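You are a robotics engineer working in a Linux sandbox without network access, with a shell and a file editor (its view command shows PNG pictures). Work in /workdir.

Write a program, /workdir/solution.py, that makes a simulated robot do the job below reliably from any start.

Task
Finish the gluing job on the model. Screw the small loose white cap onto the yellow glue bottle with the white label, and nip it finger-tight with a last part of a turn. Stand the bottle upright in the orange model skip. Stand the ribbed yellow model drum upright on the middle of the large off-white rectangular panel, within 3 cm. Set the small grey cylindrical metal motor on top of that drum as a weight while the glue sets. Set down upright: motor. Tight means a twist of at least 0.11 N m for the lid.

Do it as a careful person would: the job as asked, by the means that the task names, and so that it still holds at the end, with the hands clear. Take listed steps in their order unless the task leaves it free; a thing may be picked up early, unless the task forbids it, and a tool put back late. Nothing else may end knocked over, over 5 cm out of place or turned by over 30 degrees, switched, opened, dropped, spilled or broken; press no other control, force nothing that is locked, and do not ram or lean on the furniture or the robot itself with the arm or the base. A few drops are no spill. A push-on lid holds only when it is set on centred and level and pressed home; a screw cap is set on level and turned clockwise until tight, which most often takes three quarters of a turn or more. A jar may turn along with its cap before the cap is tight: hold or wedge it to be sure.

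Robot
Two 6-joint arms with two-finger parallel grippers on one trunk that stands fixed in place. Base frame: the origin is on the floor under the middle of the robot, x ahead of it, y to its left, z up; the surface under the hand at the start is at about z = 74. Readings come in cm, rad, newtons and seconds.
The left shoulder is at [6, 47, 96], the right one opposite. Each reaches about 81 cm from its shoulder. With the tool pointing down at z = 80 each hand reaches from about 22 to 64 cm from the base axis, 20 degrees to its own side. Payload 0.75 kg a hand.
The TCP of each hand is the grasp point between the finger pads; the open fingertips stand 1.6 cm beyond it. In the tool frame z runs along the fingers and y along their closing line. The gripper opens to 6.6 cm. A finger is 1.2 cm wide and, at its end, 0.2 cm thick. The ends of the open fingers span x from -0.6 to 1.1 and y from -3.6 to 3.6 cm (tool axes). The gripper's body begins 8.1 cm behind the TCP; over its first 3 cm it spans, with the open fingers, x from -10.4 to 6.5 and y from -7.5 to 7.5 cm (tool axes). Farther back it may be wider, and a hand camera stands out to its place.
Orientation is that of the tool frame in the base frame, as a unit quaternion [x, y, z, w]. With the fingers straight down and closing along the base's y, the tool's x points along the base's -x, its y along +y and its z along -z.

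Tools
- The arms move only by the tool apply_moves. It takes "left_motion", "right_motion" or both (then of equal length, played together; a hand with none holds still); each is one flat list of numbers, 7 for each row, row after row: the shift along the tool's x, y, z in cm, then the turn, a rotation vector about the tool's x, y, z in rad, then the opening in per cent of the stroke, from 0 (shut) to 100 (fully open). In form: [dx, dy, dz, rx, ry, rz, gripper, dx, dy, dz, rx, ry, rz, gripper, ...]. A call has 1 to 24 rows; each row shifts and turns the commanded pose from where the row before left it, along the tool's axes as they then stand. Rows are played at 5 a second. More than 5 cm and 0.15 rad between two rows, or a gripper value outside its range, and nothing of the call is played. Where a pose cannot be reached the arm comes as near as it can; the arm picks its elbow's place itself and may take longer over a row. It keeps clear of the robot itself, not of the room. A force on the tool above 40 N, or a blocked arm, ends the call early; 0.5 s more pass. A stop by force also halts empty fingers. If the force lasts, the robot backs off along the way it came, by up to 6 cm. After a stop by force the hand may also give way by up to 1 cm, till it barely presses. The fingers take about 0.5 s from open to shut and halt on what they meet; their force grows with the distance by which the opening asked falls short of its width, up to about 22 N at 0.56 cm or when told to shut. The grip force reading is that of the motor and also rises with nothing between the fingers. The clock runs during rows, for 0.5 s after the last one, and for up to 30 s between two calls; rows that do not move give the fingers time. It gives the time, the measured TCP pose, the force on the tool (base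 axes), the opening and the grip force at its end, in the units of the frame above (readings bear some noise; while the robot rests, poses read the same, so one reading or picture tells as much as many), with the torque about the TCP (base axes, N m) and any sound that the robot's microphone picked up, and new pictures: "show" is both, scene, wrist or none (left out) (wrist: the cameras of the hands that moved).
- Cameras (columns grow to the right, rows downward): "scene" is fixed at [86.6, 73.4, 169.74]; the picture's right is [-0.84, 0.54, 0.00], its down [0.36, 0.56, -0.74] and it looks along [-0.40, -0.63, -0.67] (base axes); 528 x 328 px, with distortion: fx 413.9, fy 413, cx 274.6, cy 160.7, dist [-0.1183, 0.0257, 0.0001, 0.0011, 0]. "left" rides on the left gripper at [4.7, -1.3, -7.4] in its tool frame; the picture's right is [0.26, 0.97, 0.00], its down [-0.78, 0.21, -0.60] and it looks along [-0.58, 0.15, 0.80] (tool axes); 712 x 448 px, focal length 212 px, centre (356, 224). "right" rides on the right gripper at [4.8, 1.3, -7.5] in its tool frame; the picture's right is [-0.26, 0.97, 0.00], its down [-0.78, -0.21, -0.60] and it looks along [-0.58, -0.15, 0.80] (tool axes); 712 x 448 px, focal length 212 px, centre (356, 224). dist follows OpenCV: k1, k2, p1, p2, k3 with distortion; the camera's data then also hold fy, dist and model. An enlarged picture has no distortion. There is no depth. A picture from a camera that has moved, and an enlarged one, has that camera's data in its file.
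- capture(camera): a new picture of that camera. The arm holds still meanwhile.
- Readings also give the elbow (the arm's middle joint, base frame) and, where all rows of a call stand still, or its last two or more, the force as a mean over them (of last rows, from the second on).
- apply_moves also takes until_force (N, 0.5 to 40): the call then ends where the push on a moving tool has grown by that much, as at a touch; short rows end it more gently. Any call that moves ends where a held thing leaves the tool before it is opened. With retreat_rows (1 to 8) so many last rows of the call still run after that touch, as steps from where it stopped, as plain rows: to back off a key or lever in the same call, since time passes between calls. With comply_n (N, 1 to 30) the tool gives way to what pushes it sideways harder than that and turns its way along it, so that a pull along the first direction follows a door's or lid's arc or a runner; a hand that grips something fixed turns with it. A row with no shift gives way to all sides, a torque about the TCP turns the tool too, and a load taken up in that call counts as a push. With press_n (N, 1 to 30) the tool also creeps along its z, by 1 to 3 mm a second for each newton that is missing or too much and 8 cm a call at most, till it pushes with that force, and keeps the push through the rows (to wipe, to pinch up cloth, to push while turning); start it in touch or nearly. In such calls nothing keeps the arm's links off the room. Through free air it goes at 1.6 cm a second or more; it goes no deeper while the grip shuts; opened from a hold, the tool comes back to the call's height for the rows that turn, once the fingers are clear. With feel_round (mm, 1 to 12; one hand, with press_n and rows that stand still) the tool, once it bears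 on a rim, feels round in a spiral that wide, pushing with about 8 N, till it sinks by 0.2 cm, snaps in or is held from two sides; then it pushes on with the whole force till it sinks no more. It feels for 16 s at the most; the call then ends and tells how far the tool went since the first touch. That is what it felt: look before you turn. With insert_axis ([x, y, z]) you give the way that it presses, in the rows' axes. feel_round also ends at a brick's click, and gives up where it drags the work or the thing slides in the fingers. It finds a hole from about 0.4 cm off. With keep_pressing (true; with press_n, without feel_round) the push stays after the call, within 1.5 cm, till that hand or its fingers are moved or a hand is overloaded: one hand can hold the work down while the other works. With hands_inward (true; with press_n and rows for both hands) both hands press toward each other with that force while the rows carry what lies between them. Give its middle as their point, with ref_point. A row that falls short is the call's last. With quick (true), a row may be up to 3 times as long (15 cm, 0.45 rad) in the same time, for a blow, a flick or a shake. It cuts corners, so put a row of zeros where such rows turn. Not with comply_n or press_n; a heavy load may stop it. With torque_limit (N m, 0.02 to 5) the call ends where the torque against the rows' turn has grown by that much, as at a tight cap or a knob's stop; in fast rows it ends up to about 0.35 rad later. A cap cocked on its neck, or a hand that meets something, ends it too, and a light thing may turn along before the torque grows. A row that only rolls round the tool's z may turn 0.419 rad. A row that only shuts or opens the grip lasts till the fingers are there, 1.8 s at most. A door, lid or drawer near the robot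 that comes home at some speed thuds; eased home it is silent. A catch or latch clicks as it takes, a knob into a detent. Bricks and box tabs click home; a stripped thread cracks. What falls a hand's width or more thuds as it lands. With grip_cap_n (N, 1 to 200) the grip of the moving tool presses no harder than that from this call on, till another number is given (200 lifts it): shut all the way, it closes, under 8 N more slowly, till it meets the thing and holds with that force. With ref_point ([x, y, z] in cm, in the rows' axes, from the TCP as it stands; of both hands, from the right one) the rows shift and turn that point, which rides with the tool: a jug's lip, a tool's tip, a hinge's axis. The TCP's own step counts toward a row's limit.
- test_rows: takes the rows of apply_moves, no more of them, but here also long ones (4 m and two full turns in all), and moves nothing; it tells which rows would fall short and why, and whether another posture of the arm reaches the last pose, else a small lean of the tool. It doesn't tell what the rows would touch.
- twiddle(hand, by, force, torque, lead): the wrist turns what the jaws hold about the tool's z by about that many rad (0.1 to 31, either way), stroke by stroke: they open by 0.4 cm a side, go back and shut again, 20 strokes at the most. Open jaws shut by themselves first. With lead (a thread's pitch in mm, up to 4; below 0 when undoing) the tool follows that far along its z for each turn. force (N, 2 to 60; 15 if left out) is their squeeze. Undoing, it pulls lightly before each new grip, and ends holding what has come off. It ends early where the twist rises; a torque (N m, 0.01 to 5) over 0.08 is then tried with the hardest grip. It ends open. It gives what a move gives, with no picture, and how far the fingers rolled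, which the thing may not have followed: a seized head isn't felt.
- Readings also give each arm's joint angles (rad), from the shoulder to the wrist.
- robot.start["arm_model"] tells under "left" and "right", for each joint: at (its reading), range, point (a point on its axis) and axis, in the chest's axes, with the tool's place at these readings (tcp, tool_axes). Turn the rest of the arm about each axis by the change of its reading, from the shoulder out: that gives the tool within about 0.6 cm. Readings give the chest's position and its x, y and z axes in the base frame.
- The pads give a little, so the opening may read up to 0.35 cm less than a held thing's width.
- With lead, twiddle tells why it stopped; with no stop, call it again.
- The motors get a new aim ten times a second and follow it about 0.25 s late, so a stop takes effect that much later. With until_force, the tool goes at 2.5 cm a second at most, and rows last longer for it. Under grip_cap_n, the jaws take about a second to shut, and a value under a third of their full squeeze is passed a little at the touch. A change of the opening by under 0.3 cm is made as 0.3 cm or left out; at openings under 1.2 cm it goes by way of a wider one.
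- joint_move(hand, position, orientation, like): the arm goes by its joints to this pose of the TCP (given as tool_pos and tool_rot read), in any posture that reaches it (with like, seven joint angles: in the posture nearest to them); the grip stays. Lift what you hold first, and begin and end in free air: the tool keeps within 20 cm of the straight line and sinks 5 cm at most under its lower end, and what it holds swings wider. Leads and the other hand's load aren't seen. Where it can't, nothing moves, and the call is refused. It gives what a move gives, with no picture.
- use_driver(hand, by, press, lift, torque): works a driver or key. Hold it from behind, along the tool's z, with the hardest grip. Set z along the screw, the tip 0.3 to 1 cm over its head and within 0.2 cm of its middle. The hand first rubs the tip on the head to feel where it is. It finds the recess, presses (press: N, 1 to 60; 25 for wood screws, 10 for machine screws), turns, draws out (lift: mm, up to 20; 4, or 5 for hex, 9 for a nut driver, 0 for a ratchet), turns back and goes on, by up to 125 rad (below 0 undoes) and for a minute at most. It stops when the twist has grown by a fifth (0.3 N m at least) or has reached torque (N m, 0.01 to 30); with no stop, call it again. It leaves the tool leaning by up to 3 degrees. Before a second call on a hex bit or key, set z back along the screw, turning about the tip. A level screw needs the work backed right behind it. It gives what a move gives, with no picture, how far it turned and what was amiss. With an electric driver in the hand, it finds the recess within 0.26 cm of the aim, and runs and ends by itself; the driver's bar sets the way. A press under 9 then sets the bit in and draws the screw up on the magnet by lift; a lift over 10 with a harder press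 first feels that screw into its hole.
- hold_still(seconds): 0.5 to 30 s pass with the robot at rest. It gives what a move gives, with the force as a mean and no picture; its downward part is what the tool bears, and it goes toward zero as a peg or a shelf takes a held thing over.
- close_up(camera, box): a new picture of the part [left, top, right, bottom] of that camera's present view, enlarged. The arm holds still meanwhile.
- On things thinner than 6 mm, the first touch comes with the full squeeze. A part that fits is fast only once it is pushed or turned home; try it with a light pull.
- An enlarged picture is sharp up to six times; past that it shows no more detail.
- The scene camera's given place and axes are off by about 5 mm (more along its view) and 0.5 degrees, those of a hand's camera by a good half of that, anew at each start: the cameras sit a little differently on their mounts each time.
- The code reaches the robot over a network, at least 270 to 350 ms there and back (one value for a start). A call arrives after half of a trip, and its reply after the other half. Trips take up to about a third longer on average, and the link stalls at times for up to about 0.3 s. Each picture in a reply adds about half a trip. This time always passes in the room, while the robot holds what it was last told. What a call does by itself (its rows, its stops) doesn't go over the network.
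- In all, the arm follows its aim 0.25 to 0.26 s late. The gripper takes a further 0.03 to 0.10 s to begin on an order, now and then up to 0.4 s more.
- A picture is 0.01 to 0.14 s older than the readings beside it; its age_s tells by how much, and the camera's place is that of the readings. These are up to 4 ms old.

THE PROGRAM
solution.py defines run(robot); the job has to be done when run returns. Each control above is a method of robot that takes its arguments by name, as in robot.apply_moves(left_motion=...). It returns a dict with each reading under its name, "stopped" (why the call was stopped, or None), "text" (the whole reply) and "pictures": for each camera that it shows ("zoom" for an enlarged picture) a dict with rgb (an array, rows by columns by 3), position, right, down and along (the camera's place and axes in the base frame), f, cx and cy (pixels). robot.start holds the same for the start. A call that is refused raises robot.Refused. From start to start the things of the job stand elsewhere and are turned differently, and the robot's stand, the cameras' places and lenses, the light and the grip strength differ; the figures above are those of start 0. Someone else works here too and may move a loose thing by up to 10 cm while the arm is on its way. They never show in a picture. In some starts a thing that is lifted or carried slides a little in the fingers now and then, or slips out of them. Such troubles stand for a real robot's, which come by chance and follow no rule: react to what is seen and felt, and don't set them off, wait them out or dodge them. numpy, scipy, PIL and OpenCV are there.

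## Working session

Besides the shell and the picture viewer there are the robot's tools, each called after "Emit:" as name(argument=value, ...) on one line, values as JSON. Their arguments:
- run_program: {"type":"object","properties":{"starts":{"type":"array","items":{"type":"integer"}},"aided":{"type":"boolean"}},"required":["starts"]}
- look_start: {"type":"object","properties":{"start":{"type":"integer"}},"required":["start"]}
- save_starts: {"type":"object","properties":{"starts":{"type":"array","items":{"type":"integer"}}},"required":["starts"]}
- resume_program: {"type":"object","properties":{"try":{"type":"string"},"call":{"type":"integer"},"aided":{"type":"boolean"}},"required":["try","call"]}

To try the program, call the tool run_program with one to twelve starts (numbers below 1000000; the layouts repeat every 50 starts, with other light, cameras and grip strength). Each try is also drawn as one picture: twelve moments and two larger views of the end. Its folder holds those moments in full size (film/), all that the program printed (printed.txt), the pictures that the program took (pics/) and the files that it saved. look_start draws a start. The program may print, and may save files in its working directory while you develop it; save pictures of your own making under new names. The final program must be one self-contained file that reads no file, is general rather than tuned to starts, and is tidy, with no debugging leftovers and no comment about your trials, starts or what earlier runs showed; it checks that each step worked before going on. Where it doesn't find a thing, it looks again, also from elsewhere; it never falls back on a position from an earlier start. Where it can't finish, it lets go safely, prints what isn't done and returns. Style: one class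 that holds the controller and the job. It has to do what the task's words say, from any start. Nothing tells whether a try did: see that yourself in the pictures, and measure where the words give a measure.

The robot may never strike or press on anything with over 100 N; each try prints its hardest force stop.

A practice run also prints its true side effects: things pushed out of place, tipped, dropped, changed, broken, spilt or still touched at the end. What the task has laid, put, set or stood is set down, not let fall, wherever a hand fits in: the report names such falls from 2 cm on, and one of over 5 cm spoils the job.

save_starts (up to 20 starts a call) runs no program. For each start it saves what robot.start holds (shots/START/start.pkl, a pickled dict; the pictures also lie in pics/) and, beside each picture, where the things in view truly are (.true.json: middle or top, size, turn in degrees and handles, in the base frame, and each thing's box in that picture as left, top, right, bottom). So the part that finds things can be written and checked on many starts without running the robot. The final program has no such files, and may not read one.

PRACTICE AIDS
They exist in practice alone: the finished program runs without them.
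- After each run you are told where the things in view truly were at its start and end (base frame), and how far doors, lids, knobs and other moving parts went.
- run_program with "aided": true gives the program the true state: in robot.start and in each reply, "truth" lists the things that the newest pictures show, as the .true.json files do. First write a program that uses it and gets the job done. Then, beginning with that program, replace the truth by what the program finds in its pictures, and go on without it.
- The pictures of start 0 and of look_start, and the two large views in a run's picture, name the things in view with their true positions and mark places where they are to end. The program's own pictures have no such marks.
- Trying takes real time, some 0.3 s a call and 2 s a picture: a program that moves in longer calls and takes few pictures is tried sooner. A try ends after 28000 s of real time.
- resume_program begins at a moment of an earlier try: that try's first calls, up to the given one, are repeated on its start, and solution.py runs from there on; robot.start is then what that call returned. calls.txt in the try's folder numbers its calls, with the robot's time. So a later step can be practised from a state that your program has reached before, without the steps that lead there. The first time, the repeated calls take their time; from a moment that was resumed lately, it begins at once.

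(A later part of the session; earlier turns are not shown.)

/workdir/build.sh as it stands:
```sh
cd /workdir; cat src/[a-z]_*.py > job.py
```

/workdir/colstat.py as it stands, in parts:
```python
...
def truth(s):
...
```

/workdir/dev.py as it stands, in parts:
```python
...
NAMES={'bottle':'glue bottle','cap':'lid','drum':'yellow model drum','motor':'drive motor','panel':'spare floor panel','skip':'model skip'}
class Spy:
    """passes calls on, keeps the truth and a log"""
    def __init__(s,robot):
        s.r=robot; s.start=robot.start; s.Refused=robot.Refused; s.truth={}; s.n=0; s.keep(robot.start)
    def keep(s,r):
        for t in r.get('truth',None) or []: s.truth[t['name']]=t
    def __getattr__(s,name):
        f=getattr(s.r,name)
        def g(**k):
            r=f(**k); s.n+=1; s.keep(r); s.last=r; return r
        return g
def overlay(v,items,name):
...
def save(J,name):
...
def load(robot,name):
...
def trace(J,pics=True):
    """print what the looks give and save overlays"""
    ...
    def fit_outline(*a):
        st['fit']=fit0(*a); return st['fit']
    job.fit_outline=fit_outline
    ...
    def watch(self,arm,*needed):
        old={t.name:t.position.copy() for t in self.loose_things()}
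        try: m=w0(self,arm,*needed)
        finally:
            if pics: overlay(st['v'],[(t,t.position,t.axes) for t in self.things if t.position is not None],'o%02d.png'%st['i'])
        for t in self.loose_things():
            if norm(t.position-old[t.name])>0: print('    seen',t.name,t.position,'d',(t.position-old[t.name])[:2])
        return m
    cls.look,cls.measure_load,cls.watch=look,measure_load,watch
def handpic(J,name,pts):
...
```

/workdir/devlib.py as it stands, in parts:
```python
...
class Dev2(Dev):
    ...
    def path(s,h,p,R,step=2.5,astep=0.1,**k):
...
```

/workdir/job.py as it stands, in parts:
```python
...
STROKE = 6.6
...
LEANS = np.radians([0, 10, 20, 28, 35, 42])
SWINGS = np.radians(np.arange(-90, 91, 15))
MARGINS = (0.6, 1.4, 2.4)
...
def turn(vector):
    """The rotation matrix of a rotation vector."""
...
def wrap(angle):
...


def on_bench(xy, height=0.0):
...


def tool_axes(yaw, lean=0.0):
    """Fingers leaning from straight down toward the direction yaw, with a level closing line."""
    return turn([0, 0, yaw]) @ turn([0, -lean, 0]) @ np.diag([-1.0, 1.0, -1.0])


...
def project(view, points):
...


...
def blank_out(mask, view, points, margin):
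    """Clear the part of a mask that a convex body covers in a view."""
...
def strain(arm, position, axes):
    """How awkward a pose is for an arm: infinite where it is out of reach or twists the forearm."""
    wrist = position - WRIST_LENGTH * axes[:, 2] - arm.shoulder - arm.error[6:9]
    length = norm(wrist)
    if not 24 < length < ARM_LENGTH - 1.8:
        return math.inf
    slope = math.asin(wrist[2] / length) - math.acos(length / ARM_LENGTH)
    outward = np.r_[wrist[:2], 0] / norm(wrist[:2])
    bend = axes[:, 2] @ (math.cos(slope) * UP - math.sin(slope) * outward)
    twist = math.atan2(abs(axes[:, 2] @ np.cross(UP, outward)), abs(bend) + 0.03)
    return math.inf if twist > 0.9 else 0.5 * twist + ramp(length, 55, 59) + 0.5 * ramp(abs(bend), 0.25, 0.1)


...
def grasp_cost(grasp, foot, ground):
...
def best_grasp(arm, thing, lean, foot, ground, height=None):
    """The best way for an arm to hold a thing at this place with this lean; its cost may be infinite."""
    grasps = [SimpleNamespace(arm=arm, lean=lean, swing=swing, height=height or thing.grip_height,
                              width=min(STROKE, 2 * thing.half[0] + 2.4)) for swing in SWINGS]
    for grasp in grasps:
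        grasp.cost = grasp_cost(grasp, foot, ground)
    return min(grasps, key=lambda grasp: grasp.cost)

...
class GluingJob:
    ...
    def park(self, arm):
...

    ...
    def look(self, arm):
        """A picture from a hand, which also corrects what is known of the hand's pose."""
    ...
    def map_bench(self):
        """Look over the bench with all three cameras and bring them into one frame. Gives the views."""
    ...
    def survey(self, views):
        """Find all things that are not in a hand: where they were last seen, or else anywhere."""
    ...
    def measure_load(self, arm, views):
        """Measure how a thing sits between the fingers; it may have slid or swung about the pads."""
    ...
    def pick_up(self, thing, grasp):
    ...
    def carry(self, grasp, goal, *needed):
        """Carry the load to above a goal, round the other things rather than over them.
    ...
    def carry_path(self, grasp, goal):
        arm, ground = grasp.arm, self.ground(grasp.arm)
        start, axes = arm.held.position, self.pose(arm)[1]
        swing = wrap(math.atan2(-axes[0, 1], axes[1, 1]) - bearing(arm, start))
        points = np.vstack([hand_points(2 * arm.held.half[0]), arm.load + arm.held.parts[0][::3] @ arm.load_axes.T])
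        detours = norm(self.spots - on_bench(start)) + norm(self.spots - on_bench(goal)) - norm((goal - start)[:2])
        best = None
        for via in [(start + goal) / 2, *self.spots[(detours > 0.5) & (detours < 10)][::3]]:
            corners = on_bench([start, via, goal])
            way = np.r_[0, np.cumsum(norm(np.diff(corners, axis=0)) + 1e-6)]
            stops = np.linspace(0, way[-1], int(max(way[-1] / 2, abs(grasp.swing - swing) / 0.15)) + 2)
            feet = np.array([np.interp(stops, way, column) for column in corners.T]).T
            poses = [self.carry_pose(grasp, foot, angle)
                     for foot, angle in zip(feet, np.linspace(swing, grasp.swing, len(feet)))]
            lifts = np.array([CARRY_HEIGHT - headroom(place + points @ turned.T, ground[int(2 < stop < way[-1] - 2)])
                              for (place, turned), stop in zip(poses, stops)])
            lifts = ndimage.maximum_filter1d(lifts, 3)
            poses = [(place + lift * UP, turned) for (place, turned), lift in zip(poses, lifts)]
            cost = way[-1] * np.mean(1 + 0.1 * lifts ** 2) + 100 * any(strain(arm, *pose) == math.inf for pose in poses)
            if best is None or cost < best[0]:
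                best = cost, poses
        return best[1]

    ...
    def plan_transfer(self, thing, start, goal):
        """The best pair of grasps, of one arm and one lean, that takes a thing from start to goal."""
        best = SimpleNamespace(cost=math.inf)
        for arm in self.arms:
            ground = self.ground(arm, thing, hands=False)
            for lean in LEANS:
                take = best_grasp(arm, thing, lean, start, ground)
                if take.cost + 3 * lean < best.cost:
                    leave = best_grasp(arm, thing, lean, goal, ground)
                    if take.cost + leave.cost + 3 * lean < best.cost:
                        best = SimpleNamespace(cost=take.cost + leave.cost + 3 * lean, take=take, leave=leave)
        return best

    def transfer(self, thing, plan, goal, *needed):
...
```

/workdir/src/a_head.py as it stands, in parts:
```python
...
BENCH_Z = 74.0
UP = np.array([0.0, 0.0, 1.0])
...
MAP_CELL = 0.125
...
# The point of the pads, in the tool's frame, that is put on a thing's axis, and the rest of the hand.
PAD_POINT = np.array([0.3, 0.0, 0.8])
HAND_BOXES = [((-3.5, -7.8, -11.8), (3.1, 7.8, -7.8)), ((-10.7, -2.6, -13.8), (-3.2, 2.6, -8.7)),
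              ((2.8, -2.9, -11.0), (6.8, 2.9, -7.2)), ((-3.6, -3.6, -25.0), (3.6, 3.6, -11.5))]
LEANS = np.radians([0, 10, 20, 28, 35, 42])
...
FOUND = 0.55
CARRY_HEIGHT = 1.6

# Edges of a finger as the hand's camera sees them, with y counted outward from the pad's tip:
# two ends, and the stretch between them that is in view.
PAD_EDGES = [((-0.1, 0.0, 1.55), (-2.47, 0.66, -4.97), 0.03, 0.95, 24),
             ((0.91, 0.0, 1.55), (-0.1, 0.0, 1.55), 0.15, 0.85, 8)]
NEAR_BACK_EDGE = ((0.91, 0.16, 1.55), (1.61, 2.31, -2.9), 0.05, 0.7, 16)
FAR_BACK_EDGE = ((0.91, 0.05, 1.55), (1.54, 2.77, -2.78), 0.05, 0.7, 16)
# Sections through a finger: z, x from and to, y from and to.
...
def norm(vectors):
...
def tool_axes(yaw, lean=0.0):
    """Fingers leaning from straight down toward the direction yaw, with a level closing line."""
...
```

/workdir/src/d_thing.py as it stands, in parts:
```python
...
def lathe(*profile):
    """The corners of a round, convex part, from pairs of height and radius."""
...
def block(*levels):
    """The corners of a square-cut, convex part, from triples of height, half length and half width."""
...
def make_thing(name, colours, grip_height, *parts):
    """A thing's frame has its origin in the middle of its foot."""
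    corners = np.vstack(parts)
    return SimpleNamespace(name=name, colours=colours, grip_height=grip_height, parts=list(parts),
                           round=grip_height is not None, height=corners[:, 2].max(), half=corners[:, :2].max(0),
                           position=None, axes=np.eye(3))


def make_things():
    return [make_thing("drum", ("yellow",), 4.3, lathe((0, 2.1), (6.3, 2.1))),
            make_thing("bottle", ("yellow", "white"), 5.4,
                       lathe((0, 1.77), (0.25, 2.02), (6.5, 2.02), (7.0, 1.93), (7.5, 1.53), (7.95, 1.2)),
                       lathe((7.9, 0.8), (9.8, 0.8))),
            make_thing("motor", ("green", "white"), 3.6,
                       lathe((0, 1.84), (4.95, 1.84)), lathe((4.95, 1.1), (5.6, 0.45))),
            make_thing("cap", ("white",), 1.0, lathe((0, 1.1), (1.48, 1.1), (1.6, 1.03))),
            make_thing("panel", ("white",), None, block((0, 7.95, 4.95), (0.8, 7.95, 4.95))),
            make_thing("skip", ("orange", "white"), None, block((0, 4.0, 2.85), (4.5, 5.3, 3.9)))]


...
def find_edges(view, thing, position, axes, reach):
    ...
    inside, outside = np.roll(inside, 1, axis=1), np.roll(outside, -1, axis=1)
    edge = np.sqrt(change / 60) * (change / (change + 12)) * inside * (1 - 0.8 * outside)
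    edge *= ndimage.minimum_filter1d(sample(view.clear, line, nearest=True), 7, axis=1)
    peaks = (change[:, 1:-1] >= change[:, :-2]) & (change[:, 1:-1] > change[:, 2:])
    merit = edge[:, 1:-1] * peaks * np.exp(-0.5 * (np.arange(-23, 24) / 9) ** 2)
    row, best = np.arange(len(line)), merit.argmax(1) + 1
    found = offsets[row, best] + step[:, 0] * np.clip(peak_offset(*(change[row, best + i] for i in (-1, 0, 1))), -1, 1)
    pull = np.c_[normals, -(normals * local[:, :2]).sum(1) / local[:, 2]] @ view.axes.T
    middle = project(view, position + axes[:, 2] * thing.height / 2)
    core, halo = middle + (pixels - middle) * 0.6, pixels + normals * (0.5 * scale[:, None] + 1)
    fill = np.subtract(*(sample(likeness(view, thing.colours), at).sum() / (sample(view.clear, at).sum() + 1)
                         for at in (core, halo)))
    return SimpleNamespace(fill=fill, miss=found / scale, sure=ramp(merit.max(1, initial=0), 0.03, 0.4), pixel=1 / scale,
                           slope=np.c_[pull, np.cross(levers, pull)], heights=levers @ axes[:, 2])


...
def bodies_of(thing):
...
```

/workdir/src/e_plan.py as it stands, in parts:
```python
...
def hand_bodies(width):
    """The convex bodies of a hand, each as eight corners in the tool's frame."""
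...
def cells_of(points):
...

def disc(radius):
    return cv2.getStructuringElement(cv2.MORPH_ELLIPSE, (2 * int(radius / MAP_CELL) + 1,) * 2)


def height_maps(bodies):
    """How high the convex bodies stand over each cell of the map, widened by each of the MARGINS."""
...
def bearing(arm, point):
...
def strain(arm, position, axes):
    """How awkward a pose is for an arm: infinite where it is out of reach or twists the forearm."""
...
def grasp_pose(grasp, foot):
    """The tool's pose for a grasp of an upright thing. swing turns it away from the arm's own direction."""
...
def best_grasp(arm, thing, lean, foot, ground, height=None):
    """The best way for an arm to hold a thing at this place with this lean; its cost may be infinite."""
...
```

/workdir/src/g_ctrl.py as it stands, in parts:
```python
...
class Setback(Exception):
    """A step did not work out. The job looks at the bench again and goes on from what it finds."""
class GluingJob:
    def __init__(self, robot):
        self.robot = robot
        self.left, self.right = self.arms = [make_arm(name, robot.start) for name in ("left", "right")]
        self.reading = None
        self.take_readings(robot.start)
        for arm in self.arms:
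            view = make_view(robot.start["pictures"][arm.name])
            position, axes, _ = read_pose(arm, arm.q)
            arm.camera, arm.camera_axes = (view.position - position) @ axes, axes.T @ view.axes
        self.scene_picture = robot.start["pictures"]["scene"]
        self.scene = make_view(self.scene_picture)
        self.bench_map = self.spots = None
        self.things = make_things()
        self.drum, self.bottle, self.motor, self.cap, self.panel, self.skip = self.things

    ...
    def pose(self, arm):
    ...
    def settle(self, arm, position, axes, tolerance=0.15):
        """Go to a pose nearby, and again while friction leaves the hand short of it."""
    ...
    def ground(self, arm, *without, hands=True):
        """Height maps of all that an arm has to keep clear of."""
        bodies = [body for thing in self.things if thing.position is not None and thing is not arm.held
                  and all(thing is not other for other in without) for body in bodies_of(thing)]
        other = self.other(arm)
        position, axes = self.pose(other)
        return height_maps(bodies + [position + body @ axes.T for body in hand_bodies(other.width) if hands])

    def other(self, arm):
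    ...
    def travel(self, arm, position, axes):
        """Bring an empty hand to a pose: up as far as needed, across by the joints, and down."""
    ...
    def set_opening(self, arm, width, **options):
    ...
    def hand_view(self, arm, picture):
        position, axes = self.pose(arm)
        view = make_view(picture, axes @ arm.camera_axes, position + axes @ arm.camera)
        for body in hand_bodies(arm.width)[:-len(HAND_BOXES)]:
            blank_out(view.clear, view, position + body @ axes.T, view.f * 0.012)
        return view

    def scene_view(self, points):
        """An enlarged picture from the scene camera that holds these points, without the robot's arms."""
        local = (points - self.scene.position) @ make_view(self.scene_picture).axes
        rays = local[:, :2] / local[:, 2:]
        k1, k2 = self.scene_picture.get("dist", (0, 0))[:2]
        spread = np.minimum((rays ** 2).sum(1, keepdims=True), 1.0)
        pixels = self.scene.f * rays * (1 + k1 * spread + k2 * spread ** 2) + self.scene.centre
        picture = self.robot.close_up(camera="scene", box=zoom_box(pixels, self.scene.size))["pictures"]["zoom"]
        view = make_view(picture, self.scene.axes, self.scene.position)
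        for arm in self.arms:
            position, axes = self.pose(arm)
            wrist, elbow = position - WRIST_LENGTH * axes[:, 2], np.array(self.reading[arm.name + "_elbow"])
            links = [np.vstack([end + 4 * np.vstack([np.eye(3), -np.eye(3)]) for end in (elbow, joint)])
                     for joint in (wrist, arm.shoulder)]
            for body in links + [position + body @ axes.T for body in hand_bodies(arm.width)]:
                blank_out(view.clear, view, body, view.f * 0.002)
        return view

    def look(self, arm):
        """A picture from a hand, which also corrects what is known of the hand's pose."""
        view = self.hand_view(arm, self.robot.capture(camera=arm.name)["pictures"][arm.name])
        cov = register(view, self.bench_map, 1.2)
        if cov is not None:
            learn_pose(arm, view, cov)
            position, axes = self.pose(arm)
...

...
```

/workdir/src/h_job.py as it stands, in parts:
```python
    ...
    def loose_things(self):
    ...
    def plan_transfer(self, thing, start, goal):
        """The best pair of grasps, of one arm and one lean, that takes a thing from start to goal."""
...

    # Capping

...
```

View /workdir/runs/016_start3/side.png

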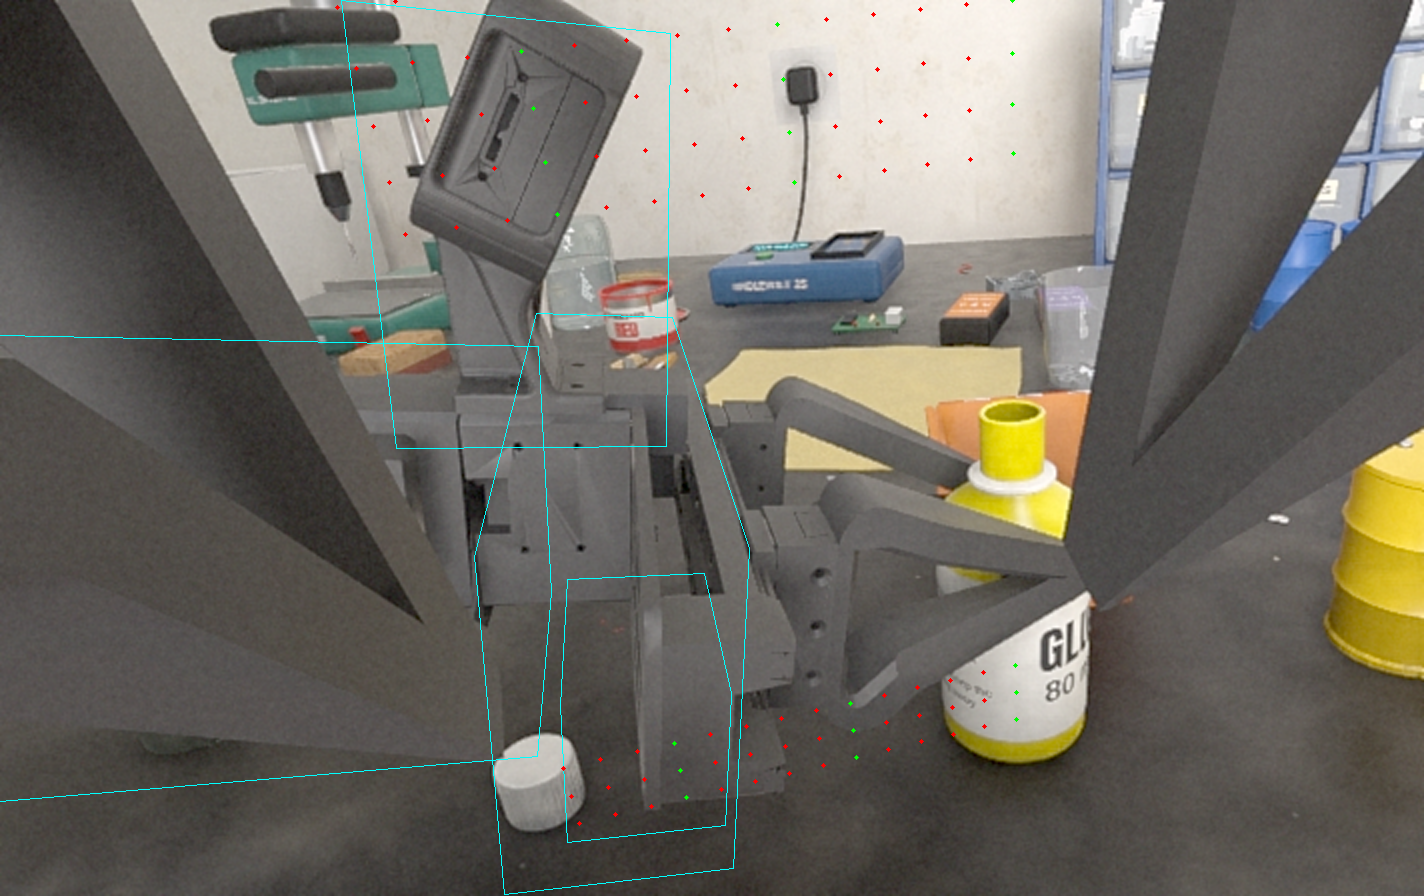

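```bash
cd /workdir && python3 - <<'EOF'
import re
def sub(f,a,b):
    s=open(f).read(); assert s.count(a)==1,(f,a,s.count(a)); open(f,'w').write(s.replace(a,b))
sub('src/a_head.py','PAD_POINT = np.array([0.3, 0.0, 0.8])','PAD_POINT = np.array([0.15, 0.0, 0.8])')
sub('src/a_head.py','''HAND_BOXES = [((-3.5, -7.8, -11.8), (3.1, 7.8, -7.8)), ((-10.7, -2.6, -13.8), (-3.2, 2.6, -8.7)),
              ((2.8, -2.9, -11.0), (6.8, 2.9, -7.2)), ((-3.6, -3.6, -25.0), (3.6, 3.6, -11.5))]''',
'''HAND_BOXES = [((-3.5, -7.8, -10.5), (3.1, 7.8, -6.9)), ((-11.2, -2.4, -13.8), (-3.2, 2.4, -9.2)),
              ((2.8, -2.9, -10.0), (6.7, 2.9, -6.4)), ((-3.6, -3.6, -25.0), (3.6, 3.6, -10.0))]''')
sub('src/a_head.py','CARRY_HEIGHT = 1.6\n','''CARRY_HEIGHT = 1.6

# Capping: how the other hand holds the bottle, and how far the cap's hand may roll beside it.
HOLD_LEAN = math.radians(79)
HOLD_HEIGHT = 6.0
NECK_TOP = 9.8
FREE_ROLL = 0.7
''')
sub('src/d_thing.py','''def make_things():
    return [make_thing("drum", ("yellow",), 4.3, lathe((0, 2.1), (6.3, 2.1))),
            make_thing("bottle", ("yellow", "white"), 5.4,
                       lathe((0, 1.77), (0.25, 2.02), (6.5, 2.02), (7.0, 1.93), (7.5, 1.53), (7.95, 1.2)),
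                       lathe((7.9, 0.8), (9.8, 0.8))),''','''def make_things():
    """The things of the job, and last the part of the bottle above its label."""
    shoulder, neck = [(6.55, 2.02), (7.0, 1.93), (7.5, 1.53), (7.95, 1.2)], lathe((7.9, 0.8), (NECK_TOP, 0.8))
    return [make_thing("drum", ("yellow",), 4.3, lathe((0, 2.1), (6.3, 2.1))),
            make_thing("bottle", ("yellow", "white"), 5.4, lathe((0, 1.77), (0.25, 2.02), *shoulder), neck),''')
sub('src/d_thing.py','''block((0, 4.0, 2.85), (4.5, 5.3, 3.9)))]''','''block((0, 4.0, 2.85), (4.5, 5.3, 3.9))),
            make_thing("neck", ("yellow",), HOLD_HEIGHT, lathe(*shoulder), neck)]''')
sub('src/g_ctrl.py','self.things = make_things()','*self.things, self.neck = make_things()')
sub('src/g_ctrl.py','''        for body in hand_bodies(arm.width)[:-len(HAND_BOXES)]:
            blank_out(view.clear, view, position + body @ axes.T, view.f * 0.012)
        return view
''','''        for body in hand_bodies(arm.width)[:-len(HAND_BOXES)]:
            blank_out(view.clear, view, position + body @ axes.T, view.f * 0.012)
        for body in self.hand_in_place(self.other(arm))[:-len(HAND_BOXES)]:
            blank_out(view.clear, view, body, view.f * 0.012)
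        return view

    def capture(self, arm):
        return self.hand_view(arm, self.robot.capture(camera=arm.name)["pictures"][arm.name])
''')
sub('src/g_ctrl.py','''        view = self.hand_view(arm, self.robot.capture(camera=arm.name)["pictures"][arm.name])
        cov''','''        view = self.capture(arm)
        cov''')
sub('src/g_ctrl.py','''        other = self.other(arm)
        position, axes = self.pose(other)
        return height_maps(bodies + [position + body @ axes.T for body in hand_bodies(other.width) if hands])
''','''        return height_maps(bodies + (self.hand_in_place(self.other(arm)) if hands else []))

    def hand_in_place(self, arm):
        position, axes = self.pose(arm)
        return [position + body @ axes.T for body in hand_bodies(arm.width)]
''')
sub('src/g_ctrl.py','''links + [position + body @ axes.T for body in hand_bodies(arm.width)]:''','links + self.hand_in_place(arm):')
s=open('src/h_job.py').read()
s=s[:s.index('    # Capping')]
open('src/h_job.py','w').write(s)
sub('src/e_plan.py','''def disc(radius):
    return cv2.getStructuringElement(cv2.MORPH_ELLIPSE, (2 * int(radius / MAP_CELL) + 1,) * 2)


''','')
EOF
cat > src/i_cap.py <<'EOF'
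    # Capping

    def plan_capping(self):
        """The best place to cap the bottle at, with the grasps of the hand that holds it and of the hand
        that turns the cap, and the moves that bring bottle and cap to where these hands can take them."""
        bottle, options = self.bottle, []
        for holder in self.arms:
            ground = self.ground(holder, bottle, self.cap, hands=False)
            for site in [bottle.position, *self.free_spots(bottle)]:
                top = site + (NECK_TOP + 1) * UP
                cost = strain(self.other(holder), top, tool_axes(0)) + strain(self.other(holder), top + 4 * UP, tool_axes(0))
                if cost < math.inf:
                    hold = best_grasp(holder, bottle, HOLD_LEAN, site, ground, HOLD_HEIGHT)
                    distance = norm(site - bottle.position)
                    options.append((cost / 2 + hold.cost + 0.02 * distance + 2.5 * (distance > 0), site, hold))
        best = SimpleNamespace(cost=math.inf)
        for cost, site, hold in sorted(options, key=lambda option: option[0])[:25]:
            if cost < best.cost:
                move = None if site is bottle.position else self.plan_transfer(bottle, bottle.position, site)
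                cost += 0 if move is None else move.cost / 2
            if cost < best.cost:
                plan = self.plan_cap(site, hold)
                if cost + plan.cost < best.cost:
                    best, best.cost, best.bottle_move = plan, cost + plan.cost, move
        return best

    def plan_cap(self, site, hold):
        """Where the cap has to stand to be taken from straight above while the other hand holds the bottle."""
        cap, capper, home = self.cap, self.other(hold.arm), self.bottle.position
        position, axes = grasp_pose(hold, site)
        self.bottle.position = site
        bodies = [body for thing in self.things if thing is not cap for body in bodies_of(thing)]
        ground = height_maps(bodies + [position + body @ axes.T for body in hand_bodies(hold.width)])
        options = []
        for spot in [cap.position, *self.free_spots(cap)]:
            if norm(spot - site) < 22 or spot is cap.position:
                take = best_grasp(capper, cap, 0.0, spot, ground)
                options.append((take.cost + 0.03 * norm(spot - site) + 2.5 * (spot is not cap.position), spot, take))
        best = SimpleNamespace(cost=math.inf)
        for cost, spot, take in sorted(options, key=lambda option: option[0])[:6]:
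            if cost < best.cost:
                move = None if spot is cap.position else self.plan_transfer(cap, cap.position, spot)
                cost += 0 if move is None else move.cost / 2
                if cost < best.cost:
                    best = SimpleNamespace(cost=cost, site=site, hold=hold, spot=spot, take=take, cap_move=move)
        self.bottle.position = home
        return best

    def free_spots(self, thing):
        """Places on the bare bench where a thing can stand well apart from the others."""
        heights = height_maps([body for other in self.loose_things() if other is not thing for body in bodies_of(other)])
        taken = ndimage.distance_transform_edt(heights[0] <= BENCH_Z) * MAP_CELL < thing.half[0] + 1.5
        return self.spots[~taken[cells_of(self.spots)]]

    def hold_bottle(self, grasp):
        """Take the standing bottle from the side. A level hand sees no bench, so it steers by the bottle."""
        arm, bottle = grasp.arm, self.bottle
        arm.opening = grasp.width
        steep = tool_axes(bearing(arm, bottle.position), 0.6)
        self.travel(arm, bottle.position + 7 * UP - 10 * steep[:, 2], steep)
        if self.watch(arm, bottle):
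            raise Setback("something has been moved")
        foot = bottle.position
        position, axes = grasp_pose(grasp, foot)
        self.travel(arm, position + 7 * UP, axes)
        for lift in (3.0, 0.8):
            self.settle(arm, position + lift * UP, axes, 0.4)
            foot = self.find_neck(self.capture(arm), foot, 0.3)
            position, axes = grasp_pose(grasp, foot)
        self.settle(arm, position, axes)
        self.set_opening(arm, 0.0)
        if abs(arm.width - 2 * bottle.half[0]) > 0.6:
            raise Setback("the fingers have missed the bottle")

    def find_neck(self, view, foot, height_doubt):
        """Where a view puts the foot of the bottle, by the yellow part above its label."""
        fit = fit_outline([view], self.neck, foot, np.eye(3), np.diag([0.5, 0.5, height_doubt, 0.01, 0.01, 0]) ** 2, 0.6)
        if not fit.score > 0.4:
            raise Setback("the bottle is not where it was")
        return fit.position
EOF
sh build.sh; cat > t13.py <<'EOF'
from dev import *
J=pickle.load(open('runs/013_start3/J0.pkl','rb'))
import colstat
for s in range(40):
    T=colstat.truth(s)
    if s==0: print(T if not isinstance(T,dict) else list(T.items())[:2])
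    break
print(len(J.spots),J.spots.min(0),J.spots.max(0))
EOF
python3 t13.py; ls runs/008_start11 runs/012_start2; cat t11.py | head -50
```

```text
[('glue bottle', {'name': 'glue bottle', 'centre': [37.6, -4.4, 78.9], 'size': [4.0, 4.0, 9.8], 'yaw': -98.0, 'tilt': 0, 'foot_top_z': [74.0, 83.8], 'box': [266, 168, 280, 196]}), ('model skip', {'name': 'model skip', 'centre': [58.0, -19.5, 76.3], 'size': [10.8, 8.6, 4.6], 'yaw': 0.0, 'tilt': 0, 'foot_top_z': [74.0, 78.6], 'box': [173, 165, 213, 199]})]
276 [ 30. -42.  74.] [70. 42. 74.]
runs/008_start11:
calls.txt
film
film.png
pics
printed.txt
solution.py
survey.pkl

runs/012_start2:
calls.txt
film
film.png
pics
printed.txt
solution.py
import pickle,sys,numpy as np,cv2
np.set_printoptions(precision=1,suppress=True,linewidth=170)
rows=[]
for r,f in enumerate(sys.argv[1:]):
    L=pickle.load(open(f+'/fr.pkl','rb')); h=len(L)//2
    for p in range(2):
        l=L[p*h:(p+1)*h]; q0=l[0][1]
        st=[e for e in l if e[0] in('go','stair','hold')]
        a=np.array([e[1]-q0 for e in st])*1000; q=np.array([e[2]-q0 for e in st])*1000
        row=[]
        for j in range(6):
            im=np.full((260,260,3),255,np.uint8); m=np.abs(a[:,j]).max()*1.25; k=130/m
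            P=lambda x,y:(int(130+k*x),int(130-k*y))
            cv2.line(im,P(-m,-m),P(m,m),(200,200,200)); cv2.line(im,P(-m,0),P(m,0),(200,200,200)); cv2.line(im,P(0,-m),P(0,m),(200,200,200))
            for i in range(len(a)):
                c=(0,0,200) if i<13 else (200,0,0) if i<37 else (0,140,0)
                cv2.circle(im,P(a[i,j],q[i,j]),2,c,-1)
                if i: cv2.line(im,P(a[i-1,j],q[i-1,j]),P(a[i,j],q[i,j]),c)
            cv2.putText(im,'j%d +-%.0f'%(j,m),(3,14),0,.45,(0,0,0)); row.append(im)
        rows.append(np.hstack(row))
        for e in l:
            if e[0] in('fast','slow'): print(f[-7:],p,e[0],np.sign(e[1]-q0)[1],(e[1]-e[2])*1000)
cv2.imwrite('v/fr.png',np.vstack(rows))
```

```bash
cd /workdir && cat > offl.py <<'EOF'
from dev import *
import colstat
def world(s):
    class R: start=pickle.load(open('shots/%d/start.pkl'%s,'rb'))
    J=GluingJob(R); T=colstat.truth(s)
    for t in J.things:
        x=T[NAMES[t.name]]; t.position=on_bench(x['centre']); t.axes=turn([0,0,np.radians(x['yaw'])*(not t.round)])
    g=on_bench(np.dstack(np.mgrid[30:56:2,-30:42:2]).reshape(-1,2))
    J.spots=g; 
    h=height_maps([b for t in J.things for b in bodies_of(t)])[0]
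    J.spots=g[(ndimage.distance_transform_edt(h<=BENCH_Z)*MAP_CELL>3.5)[cells_of(g)]]
    return J
def d(m): return '-' if m is None else '%s lean%d c%.1f'%(m.take.arm.name[0],np.degrees(m.take.lean),m.cost)
EOF
cat > t13.py <<'EOF'
from offl import *
for s in range(int(sys.argv[1]),int(sys.argv[2])):
    try: J=world(s)
    except KeyError as e: print(s,'missing',e); continue
    t=time.time(); p=J.plan_capping()
    if p.cost==math.inf: print(s,'NO PLAN',J.bottle.position,J.cap.position); continue
    print(s,'%.1fs'%(time.time()-t),'cost %.1f'%p.cost,J.bottle.position[:2],'->',p.site[:2],p.hold.arm.name[0],'sw%d c%.1f'%(np.degrees(p.hold.swing),p.hold.cost),d(p.bottle_move),'| cap',J.cap.position[:2],'->',p.spot[:2],'sw%d c%.1f'%(np.degrees(p.take.swing),p.take.cost),d(p.cap_move))
EOF
export OMP_NUM_THREADS=1; (python3 t13.py 0 20 > /tmp/p1 2>&1 &  python3 t13.py 20 40 > /tmp/p2 2>&1; wait); cat /tmp/p1 /tmp/p2
```

```text
0 22.8s cost 7.1 [37.6 -4.4] -> [30. 22.] r sw0 c0.0 l lean10 c1.0 | cap [49.  2.] -> [36. 32.] sw0 c0.0 l lean10 c1.5
1 15.2s cost 6.5 [40.7 -6.3] -> [34. -6.] l sw0 c0.0 r lean0 c0.1 | cap [49.  2.] -> [ 42. -14.] sw0 c0.0 r lean20 c1.9
2 6.3s cost 3.8 [ 42.5 -12.6] -> [ 42.5 -12.6] l sw-14 c0.4 - | cap [44.  2.] -> [ 42. -24.] sw0 c0.0 r lean20 c1.1
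3 12.6s cost 3.8 [ 39.7 -16.7] -> [ 39.7 -16.7] l sw0 c0.0 - | cap [49.  2.] -> [ 38. -30.] sw0 c0.0 r lean35 c1.8
4 12.6s cost 5.6 [44.5 -6.7] -> [44.5 -6.7] l sw-14 c0.4 - | cap [49.  7.] -> [ 48. -20.] sw0 c0.0 r lean35 c3.7
5 10.4s cost 4.2 [ 47.2 -13.7] -> [ 47.2 -13.7] l sw0 c0.4 - | cap [49. -3.] -> [ 34. -22.] sw0 c0.0 r lean10 c1.7
6 15.3s cost 6.9 [47.5 -5.7] -> [36. -4.] l sw0 c0.0 r lean10 c0.6 | cap [49.  2.] -> [ 40. -20.] sw0 c0.0 r lean20 c1.9
7 10.2s cost 4.5 [ 43.2 -12.4] -> [ 43.2 -12.4] l sw-14 c0.8 - | cap [49. -3.] -> [ 38. -22.] sw0 c0.0 r lean10 c1.7
8 19.8s cost 6.6 [44.9 -1.9] -> [30.  0.] r sw0 c0.0 r lean10 c0.8 | cap [54.  7.] -> [38.  8.] sw0 c0.0 l lean20 c1.2
9 22.6s cost 5.7 [44.1  3.3] -> [30. 24.] r sw0 c0.2 l lean10 c0.5 | cap [49.  7.] -> [49.  7.] sw-75 c1.5 -
10 14.5s cost 6.2 [43.3 -2.4] -> [36. -4.] l sw0 c0.0 r lean10 c0.5 | cap [49. -3.] -> [ 30. -12.] sw0 c0.0 r lean20 c1.1
11 15.9s cost 6.8 [ 46.8 -15.1] -> [ 30. -10.] l sw0 c0.0 r lean0 c0.0 | cap [49.  2.] -> [ 38. -18.] sw0 c0.0 r lean20 c2.3
12 14.3s cost 7.3 [47.6 -3.4] -> [30. -2.] l sw0 c0.0 r lean10 c1.0 | cap [49.  2.] -> [ 30. -18.] sw0 c0.0 r lean35 c1.8
13 19.0s cost 8.3 [48.7 -8.6] -> [ 42. -10.] l sw0 c0.0 r lean10 c0.5 | cap [54.  2.] -> [ 36. -20.] sw0 c0.0 r lean35 c5.2
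14 16.2s cost 6.6 [ 52.9 -19.4] -> [ 36. -12.] l sw0 c0.0 r lean0 c0.0 | cap [54. -3.] -> [ 44. -20.] sw0 c0.0 r lean20 c1.8
15 20.6s cost 7.0 [51.  -7.8] -> [36.  4.] r sw0 c0.0 r lean20 c1.2 | cap [54.  7.] -> [30. 12.] sw0 c0.0 l lean20 c1.4
16 11.1s cost 5.2 [48.1  1.8] -> [34.  6.] r sw0 c0.0 l lean20 c1.0 | cap [49.  7.] -> [49.  7.] sw-75 c1.5 -
17 12.3s cost 7.0 [45.9 -2.5] -> [38. -8.] l sw0 c0.0 r lean10 c0.9 | cap [54. -3.] -> [ 30. -20.] sw0 c0.0 r lean35 c1.8
18 15.7s cost 6.5 [ 48.2 -18.9] -> [ 42. -16.] l sw0 c0.0 r lean0 c0.0 | cap [49.  2.] -> [ 48. -26.] sw0 c0.0 r lean20 c2.1
19 14.9s cost 5.8 [41.1 -1.5] -> [36. 10.] r sw-14 c0.8 l lean10 c0.9 | cap [49.  7.] -> [49.  7.] sw-75 c1.5 -
20 18.3s cost 4.3 [ 31. -14.] -> [30.  2.] l sw0 c0.0 r lean0 c0.0 | cap [44. -3.] -> [44. -3.] sw0 c0.8 -
21 17.0s cost 5.9 [38.6  6.2] -> [44. 14.] r sw0 c0.0 l lean0 c0.0 | cap [44.  2.] -> [50. 24.] sw0 c0.0 l lean10 c0.6
22 11.6s cost 6.7 [46.9 -5.3] -> [30.  4.] r sw0 c0.0 r lean10 c0.5 | cap [49.  2.] -> [44.  8.] sw0 c0.0 l lean20 c1.1
23 15.5s cost 4.7 [40.7  3.4] -> [40.7  3.4] r sw14 c0.7 - | cap [54.  7.] -> [48. 12.] sw0 c0.0 l lean20 c1.4
24 12.6s cost 6.2 [ 30.6 -12.8] -> [34. -6.] l sw0 c0.0 r lean0 c0.0 | cap [44.  2.] -> [ 34. -18.] sw0 c0.0 r lean10 c1.4
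25 16.4s cost 7.4 [47.5 -4.1] -> [ 30. -20.] l sw0 c0.0 r lean10 c0.9 | cap [54.  2.] -> [ 38. -30.] sw0 c0.0 r lean35 c2.3
26 20.2s cost 6.5 [45.8 -9.2] -> [ 44. -16.] l sw0 c0.0 r lean0 c0.1 | cap [54. -3.] -> [ 52. -26.] sw0 c0.0 r lean20 c1.8
27 16.0s cost 6.9 [49.6 -7.3] -> [38. -4.] l sw0 c0.0 r lean10 c0.7 | cap [54.  2.] -> [ 30. -12.] sw0 c0.0 l lean28 c2.0
28 17.7s cost 6.8 [ 46.9 -16.3] -> [38. -6.] l sw0 c0.0 r lean0 c0.2 | cap [49.  2.] -> [ 30. -14.] sw0 c0.0 l lean28 c2.2
29 14.0s cost 6.8 [ 45.3 -10.8] -> [30. -6.] l sw0 c0.0 r lean0 c0.1 | cap [49.  2.] -> [ 42. -18.] sw0 c0.0 r lean20 c1.9
30 15.1s cost 7.1 [ 51.  -10.4] -> [30.  2.] r sw0 c0.0 r lean10 c0.5 | cap [54.  2.] -> [30. 14.] sw0 c0.0 l lean35 c1.9
31 7.5s cost 3.4 [35.8  4. ] -> [30. 16.] r sw0 c0.0 l lean0 c0.1 | cap [44.  7.] -> [44.  7.] sw0 c0.1 -
32 19.1s cost 6.4 [44.2 -7.8] -> [ 46. -14.] l sw0 c0.0 r lean0 c0.0 | cap [49.  2.] -> [ 46. -26.] sw0 c0.0 r lean20 c1.9
33 14.4s cost 5.1 [47.6 -3. ] -> [38.  4.] r sw0 c0.0 r lean20 c1.0 | cap [49.  7.] -> [49.  7.] sw-75 c1.5 -
34 11.9s cost 6.9 [51.7 -5.1] -> [32.  2.] r sw0 c0.0 r lean20 c1.1 | cap [54.  7.] -> [30. 12.] sw0 c0.0 l lean20 c1.2
35 14.5s cost 7.0 [40.6 -7.8] -> [30.  0.] l sw0 c0.0 r lean0 c0.5 | cap [54.  2.] -> [ 30. -12.] sw0 c0.0 r lean42 c2.2
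36 8.1s cost 3.7 [ 43.  -11.4] -> [ 43.  -11.4] l sw-14 c0.4 - | cap [44.  2.] -> [ 42. -22.] sw0 c0.0 r lean20 c1.1
37 13.6s cost 3.4 [36.5 -3.3] -> [30.  2.] r sw0 c0.0 r lean0 c0.0 | cap [44.  7.] -> [44.  7.] sw-29 c0.3 -
38 16.5s cost 7.0 [47.9 -9.3] -> [30.  6.] r sw-14 c0.3 r lean10 c0.5 | cap [49.  2.] -> [40. 12.] sw0 c0.0 l lean20 c1.1
39 14.9s cost 5.3 [41.5 -6.7] -> [41.5 -6.7] l sw0 c0.0 - | cap [49.  2.] -> [ 38. -18.] sw0 c0.0 r lean28 c4.8
```

```bash
cd /workdir && cat > ed.py <<'EOF'
def sub(f,a,b):
    f='/workdir/src/'+f; s=open(f).read(); assert s.count(a)==1,(f,a,s.count(a)); open(f,'w').write(s.replace(a,b))
def between(f,a,b,new):
    f='/workdir/src/'+f; s=open(f).read(); assert s.count(a)==1,(f,a); i=s.index(a); j=s.index(b,i+1) if b else len(s); open(f,'w').write(s[:i]+new+s[j:])
EOF
python3 - <<'EOF'
from ed import *
sub('a_head.py','SWINGS = np.radians(np.arange(-90, 91, 15))','SWINGS = np.radians(sorted(range(-90, 91, 15), key=abs))')
between('e_plan.py','    grasps = [SimpleNamespace(arm=arm',None,'''    best = None
    for swing in SWINGS:
        if best is not None and best.cost <= 0.4 * abs(swing):
            break
        grasp = SimpleNamespace(arm=arm, lean=lean, swing=swing, height=height or thing.grip_height,
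                                width=min(STROKE, 2 * thing.half[0] + 2.4))
        grasp.cost = grasp_cost(grasp, foot, ground)
        if best is None or grasp.cost < best.cost:
            best = grasp
    return best

''')
sub('e_plan.py','''    twist = math.atan2(abs(axes[:, 2] @ np.cross(UP, outward)), abs(bend) + 0.03)''','''    twist = math.atan2(abs(axes[1, 2] * outward[0] - axes[0, 2] * outward[1]), abs(bend) + 0.03)''')
sub('a_head.py','''    return turn([0, 0, yaw]) @ turn([0, -lean, 0]) @ np.diag([-1.0, 1.0, -1.0])''','''    x, y, down, out = math.cos(yaw), math.sin(yaw), math.cos(lean), math.sin(lean)
    return np.array([[-x * down, -y, x * out], [-y * down, x, y * out], [-out, 0, -down]])''')
sub('h_job.py','''                take = best_grasp(arm, thing, lean, start, ground)
                if take''','''                if 3 * lean >= best.cost:
                    break
                take = best_grasp(arm, thing, lean, start, ground)
                if take''')
EOF
sh build.sh; python3 - <<'EOF'
from job import *
y,l=0.7,0.4
print(np.abs(tool_axes(y,l)-turn([0, 0, y]) @ turn([0, -l, 0]) @ np.diag([-1.0, 1.0, -1.0])).max())
EOF
python3 t13.py 0 4
cat > solution.py <<'EOF'
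import sys; sys.path.insert(0,'/workdir')
from dev import *
def run(robot):
    R=Spy(robot); J=GluingJob(R); trace(J)
    print(J.survey(J.map_bench()))
    p=J.plan_capping(); print(p.site,p.spot,p.hold.arm.name)
    if p.bottle_move: J.transfer(J.bottle,p.bottle_move,lambda:p.site)
    if p.cap_move: J.transfer(J.cap,p.cap_move,lambda:p.spot)
    H,C=p.hold.arm,p.take.arm
    J.park(C); J.hold_bottle(p.hold); print(R.truth['glue bottle'])
    J.pick_up(J.cap,p.take)
    J.p=p; save(J,'J1.pkl')
    yaw=bearing(H,J.bottle.position)+p.hold.swing
    leave=SimpleNamespace(**vars(p.take)); leave.swing=wrap(yaw-bearing(C,J.bottle.position))+0.6; print('swing',leave.swing)
    J.leave=leave
    J.carry(leave,lambda:J.bottle.position+NECK_TOP*UP)
    save(J,'J2.pkl'); print(C.q,R.truth['lid'],R.truth['glue bottle'])
    v=J.look(C); J.measure_load(C,[v])
    for body in bodies_of(J.cap): blank_out(v.clear,v,body,2)
    v.colours=None
    f=fit_outline([v],J.neck,J.bottle.position,np.eye(3),np.diag([.5,.5,.1,.01,.01,0])**2,0.6); print(f.position,f.score,J.cap.position)
    overlay(v,[(J.neck,f.position,f.axes),(J.cap,J.cap.position,J.cap.axes)],'/tmp/a0.png')
    v=J.capture(H); overlay(v,[(J.neck,f.position,f.axes),(J.cap,J.cap.position,J.cap.axes)],'/tmp/a1.png')
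    cv2.imwrite('two.png',np.hstack([cv2.imread('/tmp/a%d.png'%i)[:,150:-150] for i in(0,1)]))
EOF
```

```text
0.0
0 9.2s cost 7.1 [37.6 -4.4] -> [30. 22.] r sw0 c0.0 l lean10 c1.0 | cap [49.  2.] -> [36. 32.] sw0 c0.0 l lean10 c1.5
1 7.5s cost 6.5 [40.7 -6.3] -> [34. -6.] l sw0 c0.0 r lean0 c0.1 | cap [49.  2.] -> [ 42. -14.] sw0 c0.0 r lean20 c1.9
2 2.3s cost 3.8 [ 42.5 -12.6] -> [ 42.5 -12.6] l sw-14 c0.4 - | cap [44.  2.] -> [ 42. -24.] sw0 c0.0 r lean20 c1.1
3 9.0s cost 3.8 [ 39.7 -16.7] -> [ 39.7 -16.7] l sw0 c0.0 - | cap [49.  2.] -> [ 38. -30.] sw0 c0.0 r lean35 c1.8
```

Emit:
run_program(starts=[3], aided=true)

```text
start 3: the program crashed; ended at 125 s after 58 calls; force stops 0; side effects: none; picture: runs/017_start3/film.png
truly, at the start (base frame, cm): glue bottle middle [39.7, -16.7, 78.9], turned -26.0 degrees; model skip middle [50.1, -16.8, 76.3], turned 12.0 degrees; yellow model drum middle [45.5, -28.3, 77.1], turned 31.0 degrees; spare floor panel middle [45.3, 24.5, 74.4], turned -180.0 degrees; drive motor middle [35.9, 10.4, 76.8], turned -97.0 degrees; lid middle [49.0, 2.0, 74.8], turned -90.0 degrees
truly, at the end (base frame, cm): glue bottle middle [39.7, -16.7, 78.9], turned -26.0 degrees; model skip middle [50.1, -16.8, 76.3], turned 12.0 degrees; yellow model drum middle [45.5, -28.3, 77.1], turned 31.0 degrees; spare floor panel middle [45.3, 24.5, 74.4], turned -180.0 degrees; drive motor middle [35.9, 10.4, 76.8], turned -97.0 degrees; lid middle [34.7, -27.3, 74.8], turned -104.0 degrees; model timber middle [66.0, -27.5, 74.7], turned -104.0 degrees; model timber middle [63.5, -33.8, 74.7], turned -85.0 degrees; yellow duster middle [67.3, -4.4, 74.0], its own corners [[57.3, 6.0, 74.1], [56.7, -13.8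, 74.1], [76.6, -14.4, 74.2], [77.2, 5.3, 74.1]], 100% lying open; cup of nuts middle [70.5, -18.5, 77.0], turned -90.0 degrees; model timber middle [65.0, -36.0, 74.7], turned -86.0 degrees; spare wheel middle [57.0, -44.5, 75.1], turned -90.0 degrees; stray screw middle [53.0, 15.5, 74.2], turned -35.0 degrees; near cab door middle [27.5, -74.5, 89.9], turned to 0.0 degrees (shut 0.0, open 80.0); paint brush middle [66.4, 9.1, 74.5], turned 5.0 degrees; model pallet middle [67.5, -45.5, 74.5], turned -99.0 degrees
truly, parts that move: near cab door turns from 0 (shut) to 80 (open) degrees: 0 at the start, 0 to 0 on the way, 0 at the end; far cab door turns from 0 (shut) to 80 (open) degrees: 0 at the start, 0 to 0 on the way, 0 at the end; truck front wheels turns from 0 (shut) to 360 (open) degrees: -0 at the start, -0 to -0 on the way, -0 at the end
[]
[ 39.4  -17.02  74.  ] [ 34. -28.  74.] left
  look 1 call 25 right [48.67  1.6  79.91] shift [ 0.15  0.06 -0.16] 0.6deg
    seen cap [48.81  1.81 74.  ] d [0.04 0.04]
  look 2 call 27 right [48.49  1.74 76.75] shift [-0.05 -0.02  0.05] 0.1deg
    seen cap [48.79  1.82 74.  ] d [-0.02  0.01]
  look 3 call 33 right [48.37  1.34 76.86] shift [-0.02  0.01  0.03] 0.0deg
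    load cap [ 0.65 -0.01  1.85] d [ 0.01 -0.01 -0.03] tilt [-0.67  0.4 ] z 74.92 true [74.9, 76.5] 1 score 0.98 w 2.07
  look 4 call 35 right [38.04 -3.27 77.84] shift [ 0.03 -0.11 -0.07] 0.1deg
    load cap [ 0.64 -0.02  1.86] d [-0.   -0.    0.01] tilt [ 0.36 -0.62] z 75.89 true [75.9, 77.5] 1 score 0.97 w 2.07
  look 5 call 37 right [30.38 -9.06 77.8 ] shift [ 0.03 -0.09 -0.02] 0.1deg
    load cap [ 0.65 -0.02  1.87] d [ 0. -0.  0.] tilt [ 0.47 -0.07] z 75.85 true [75.8, 77.5] 0 score 0.97 w 2.07
  look 6 call 39 right [ 32.47 -20.34  77.85] shift [ 0.11 -0.01  0.04] 0.2deg
    load cap [ 0.65 -0.02  1.87] d [0. 0. 0.] tilt [ 0.44 -0.4 ] z 75.90 true [75.9, 77.5] 0 score 0.78 w 2.07
  look 7 call 41 right [ 34.03 -28.04  77.67] shift [ 0.09 -0.12  0.06] 0.3deg
    load cap [ 0.65 -0.02  1.86] d [ 0.   -0.   -0.01] tilt [0.2  0.38] z 75.72 true [75.7, 77.3] 0 score 0.96 w 2.07
  look 8 call 43 right [ 33.32 -28.21  76.4 ] shift [-0.04  0.08 -0.06] 0.4deg
    load cap [ 0.65 -0.02  1.85] d [ 0.01  0.   -0.01] tilt [-0.36  0.23] z 74.45 true [74.4, 76.0] 1 score 0.96 w 2.07
  look 9 call 49 right [ 33.83 -28.21  79.84] shift [ 0.09 -0.04  0.16] 0.1deg
    seen cap [ 34.39 -27.65  74.  ] d [0.09 0.02]
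  look 10 call 53 left [ 36.57 -11.93  87.42] shift [-0.08 -0.34  0.05] 0.4deg
    seen bottle [ 39.43 -16.98  74.  ] d [0.03 0.05]
Traceback (most recent call last):
  File "solution.py", line 10, in run
    J.park(C); J.hold_bottle(p.hold); print(R.truth['glue bottle'])
               ~~~~~~~~~~~~~^^^^^^^^
  File "/workdir/job.py", line 1133, in hold_bottle
    foot = self.find_neck(self.capture(arm), foot, 0.3)
  File "/workdir/job.py", line 1144, in find_neck
    raise Setback("the bottle is not where it was")
job.Setback: the bottle is not where it was
```

```bash
cd /workdir && python3 - <<'EOF'
s=open('dev.py').read()
s=s.replace("""        st['fit']=fit0(*a); return st['fit']""","""        st['fit']=fit0(*a); LAST[:]=LAST[-5:]+[(a,st['fit'])]; return st['fit']""")
s=s.replace("class Spy:","LAST=[]\ndef dump_last(name='last.pkl'):\n    pickle.dump(LAST,open(name,'wb')); a,f=LAST[-1]; print('last fit',a[1].name,a[2],f.position,f.score); overlay(a[0][0],[(a[1],f.position,f.axes)],'last.png')\nclass Spy:")
open('dev.py','w').write(s)
EOF
cat runs/017_start3/calls.txt | tail -12; ls runs/017_start3/pics | tail -4
```

```text
47 103.0 s apply_moves
48 104.9 s apply_moves
49 105.3 s capture
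50 107.3 s apply_moves
51 111.2 s apply_moves
52 115.7 s apply_moves
53 116.1 s capture
54 120.3 s apply_moves
55 122.2 s apply_moves
56 122.7 s capture
57 124.6 s apply_moves
58 125.0 s capture
070_left.json
070_left.png
072_left.json
072_left.png
```

View /workdir/runs/017_start3/pics/072_left.png

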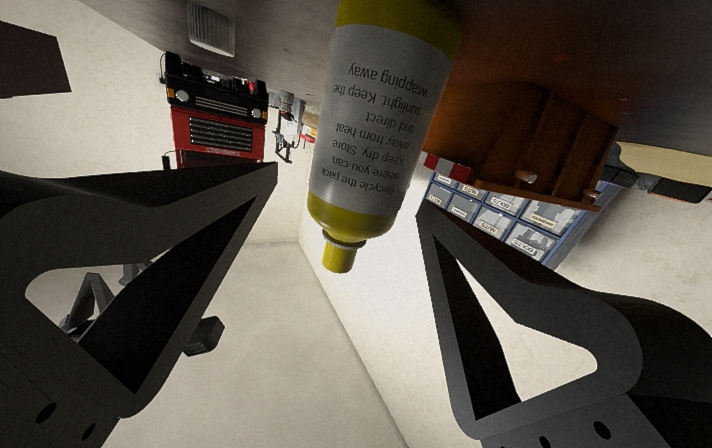

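```bash
cd /workdir && python3 - <<'EOF'
from ed import *
sub('d_thing.py','middle = project(view, position + axes[:, 2] * thing.height / 2)','middle = project(view, position + axes @ thing.middle)')
sub('d_thing.py','''                           position=None, axes=np.eye(3))''','''                           middle=(parts[0].min(0) + parts[0].max(0)) / 2, position=None, axes=np.eye(3))''')
sub('d_thing.py','''pixel=1 / scale,
                           slope=np.c_[pull, np.cross(levers, pull)], heights=levers @ axes[:, 2])''','''pixel=1 / scale,
                           slope=np.c_[pull, np.cross(levers, pull)])''')
s=open('dev.py').read()
s=s.replace("    cls.look,cls.measure_load,cls.watch=","""    fn0=cls.find_neck
    def find_neck(self,view,foot,*a):
        try: return fn0(self,view,foot,*a)
        finally:
            f=st['fit']; st['i']+=1; print('    neck call',self.robot.n,f.position,'d',f.position-foot,'score %.2f'%f.score,'cam',view.position)
            if pics: overlay(view,[(self.neck,f.position,f.axes)],'o%02d_neck.png'%st['i'])
    cls.find_neck=find_neck
    cls.look,cls.measure_load,cls.watch=""")
open('dev.py','w').write(s)
EOF
sh build.sh; sed -i 's/^    H,C=p.hold.arm,p.take.arm/    H,C=p.hold.arm,p.take.arm; J.p=p; save(J,"J0.pkl")/' solution.py
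```

```text
(no output)
```

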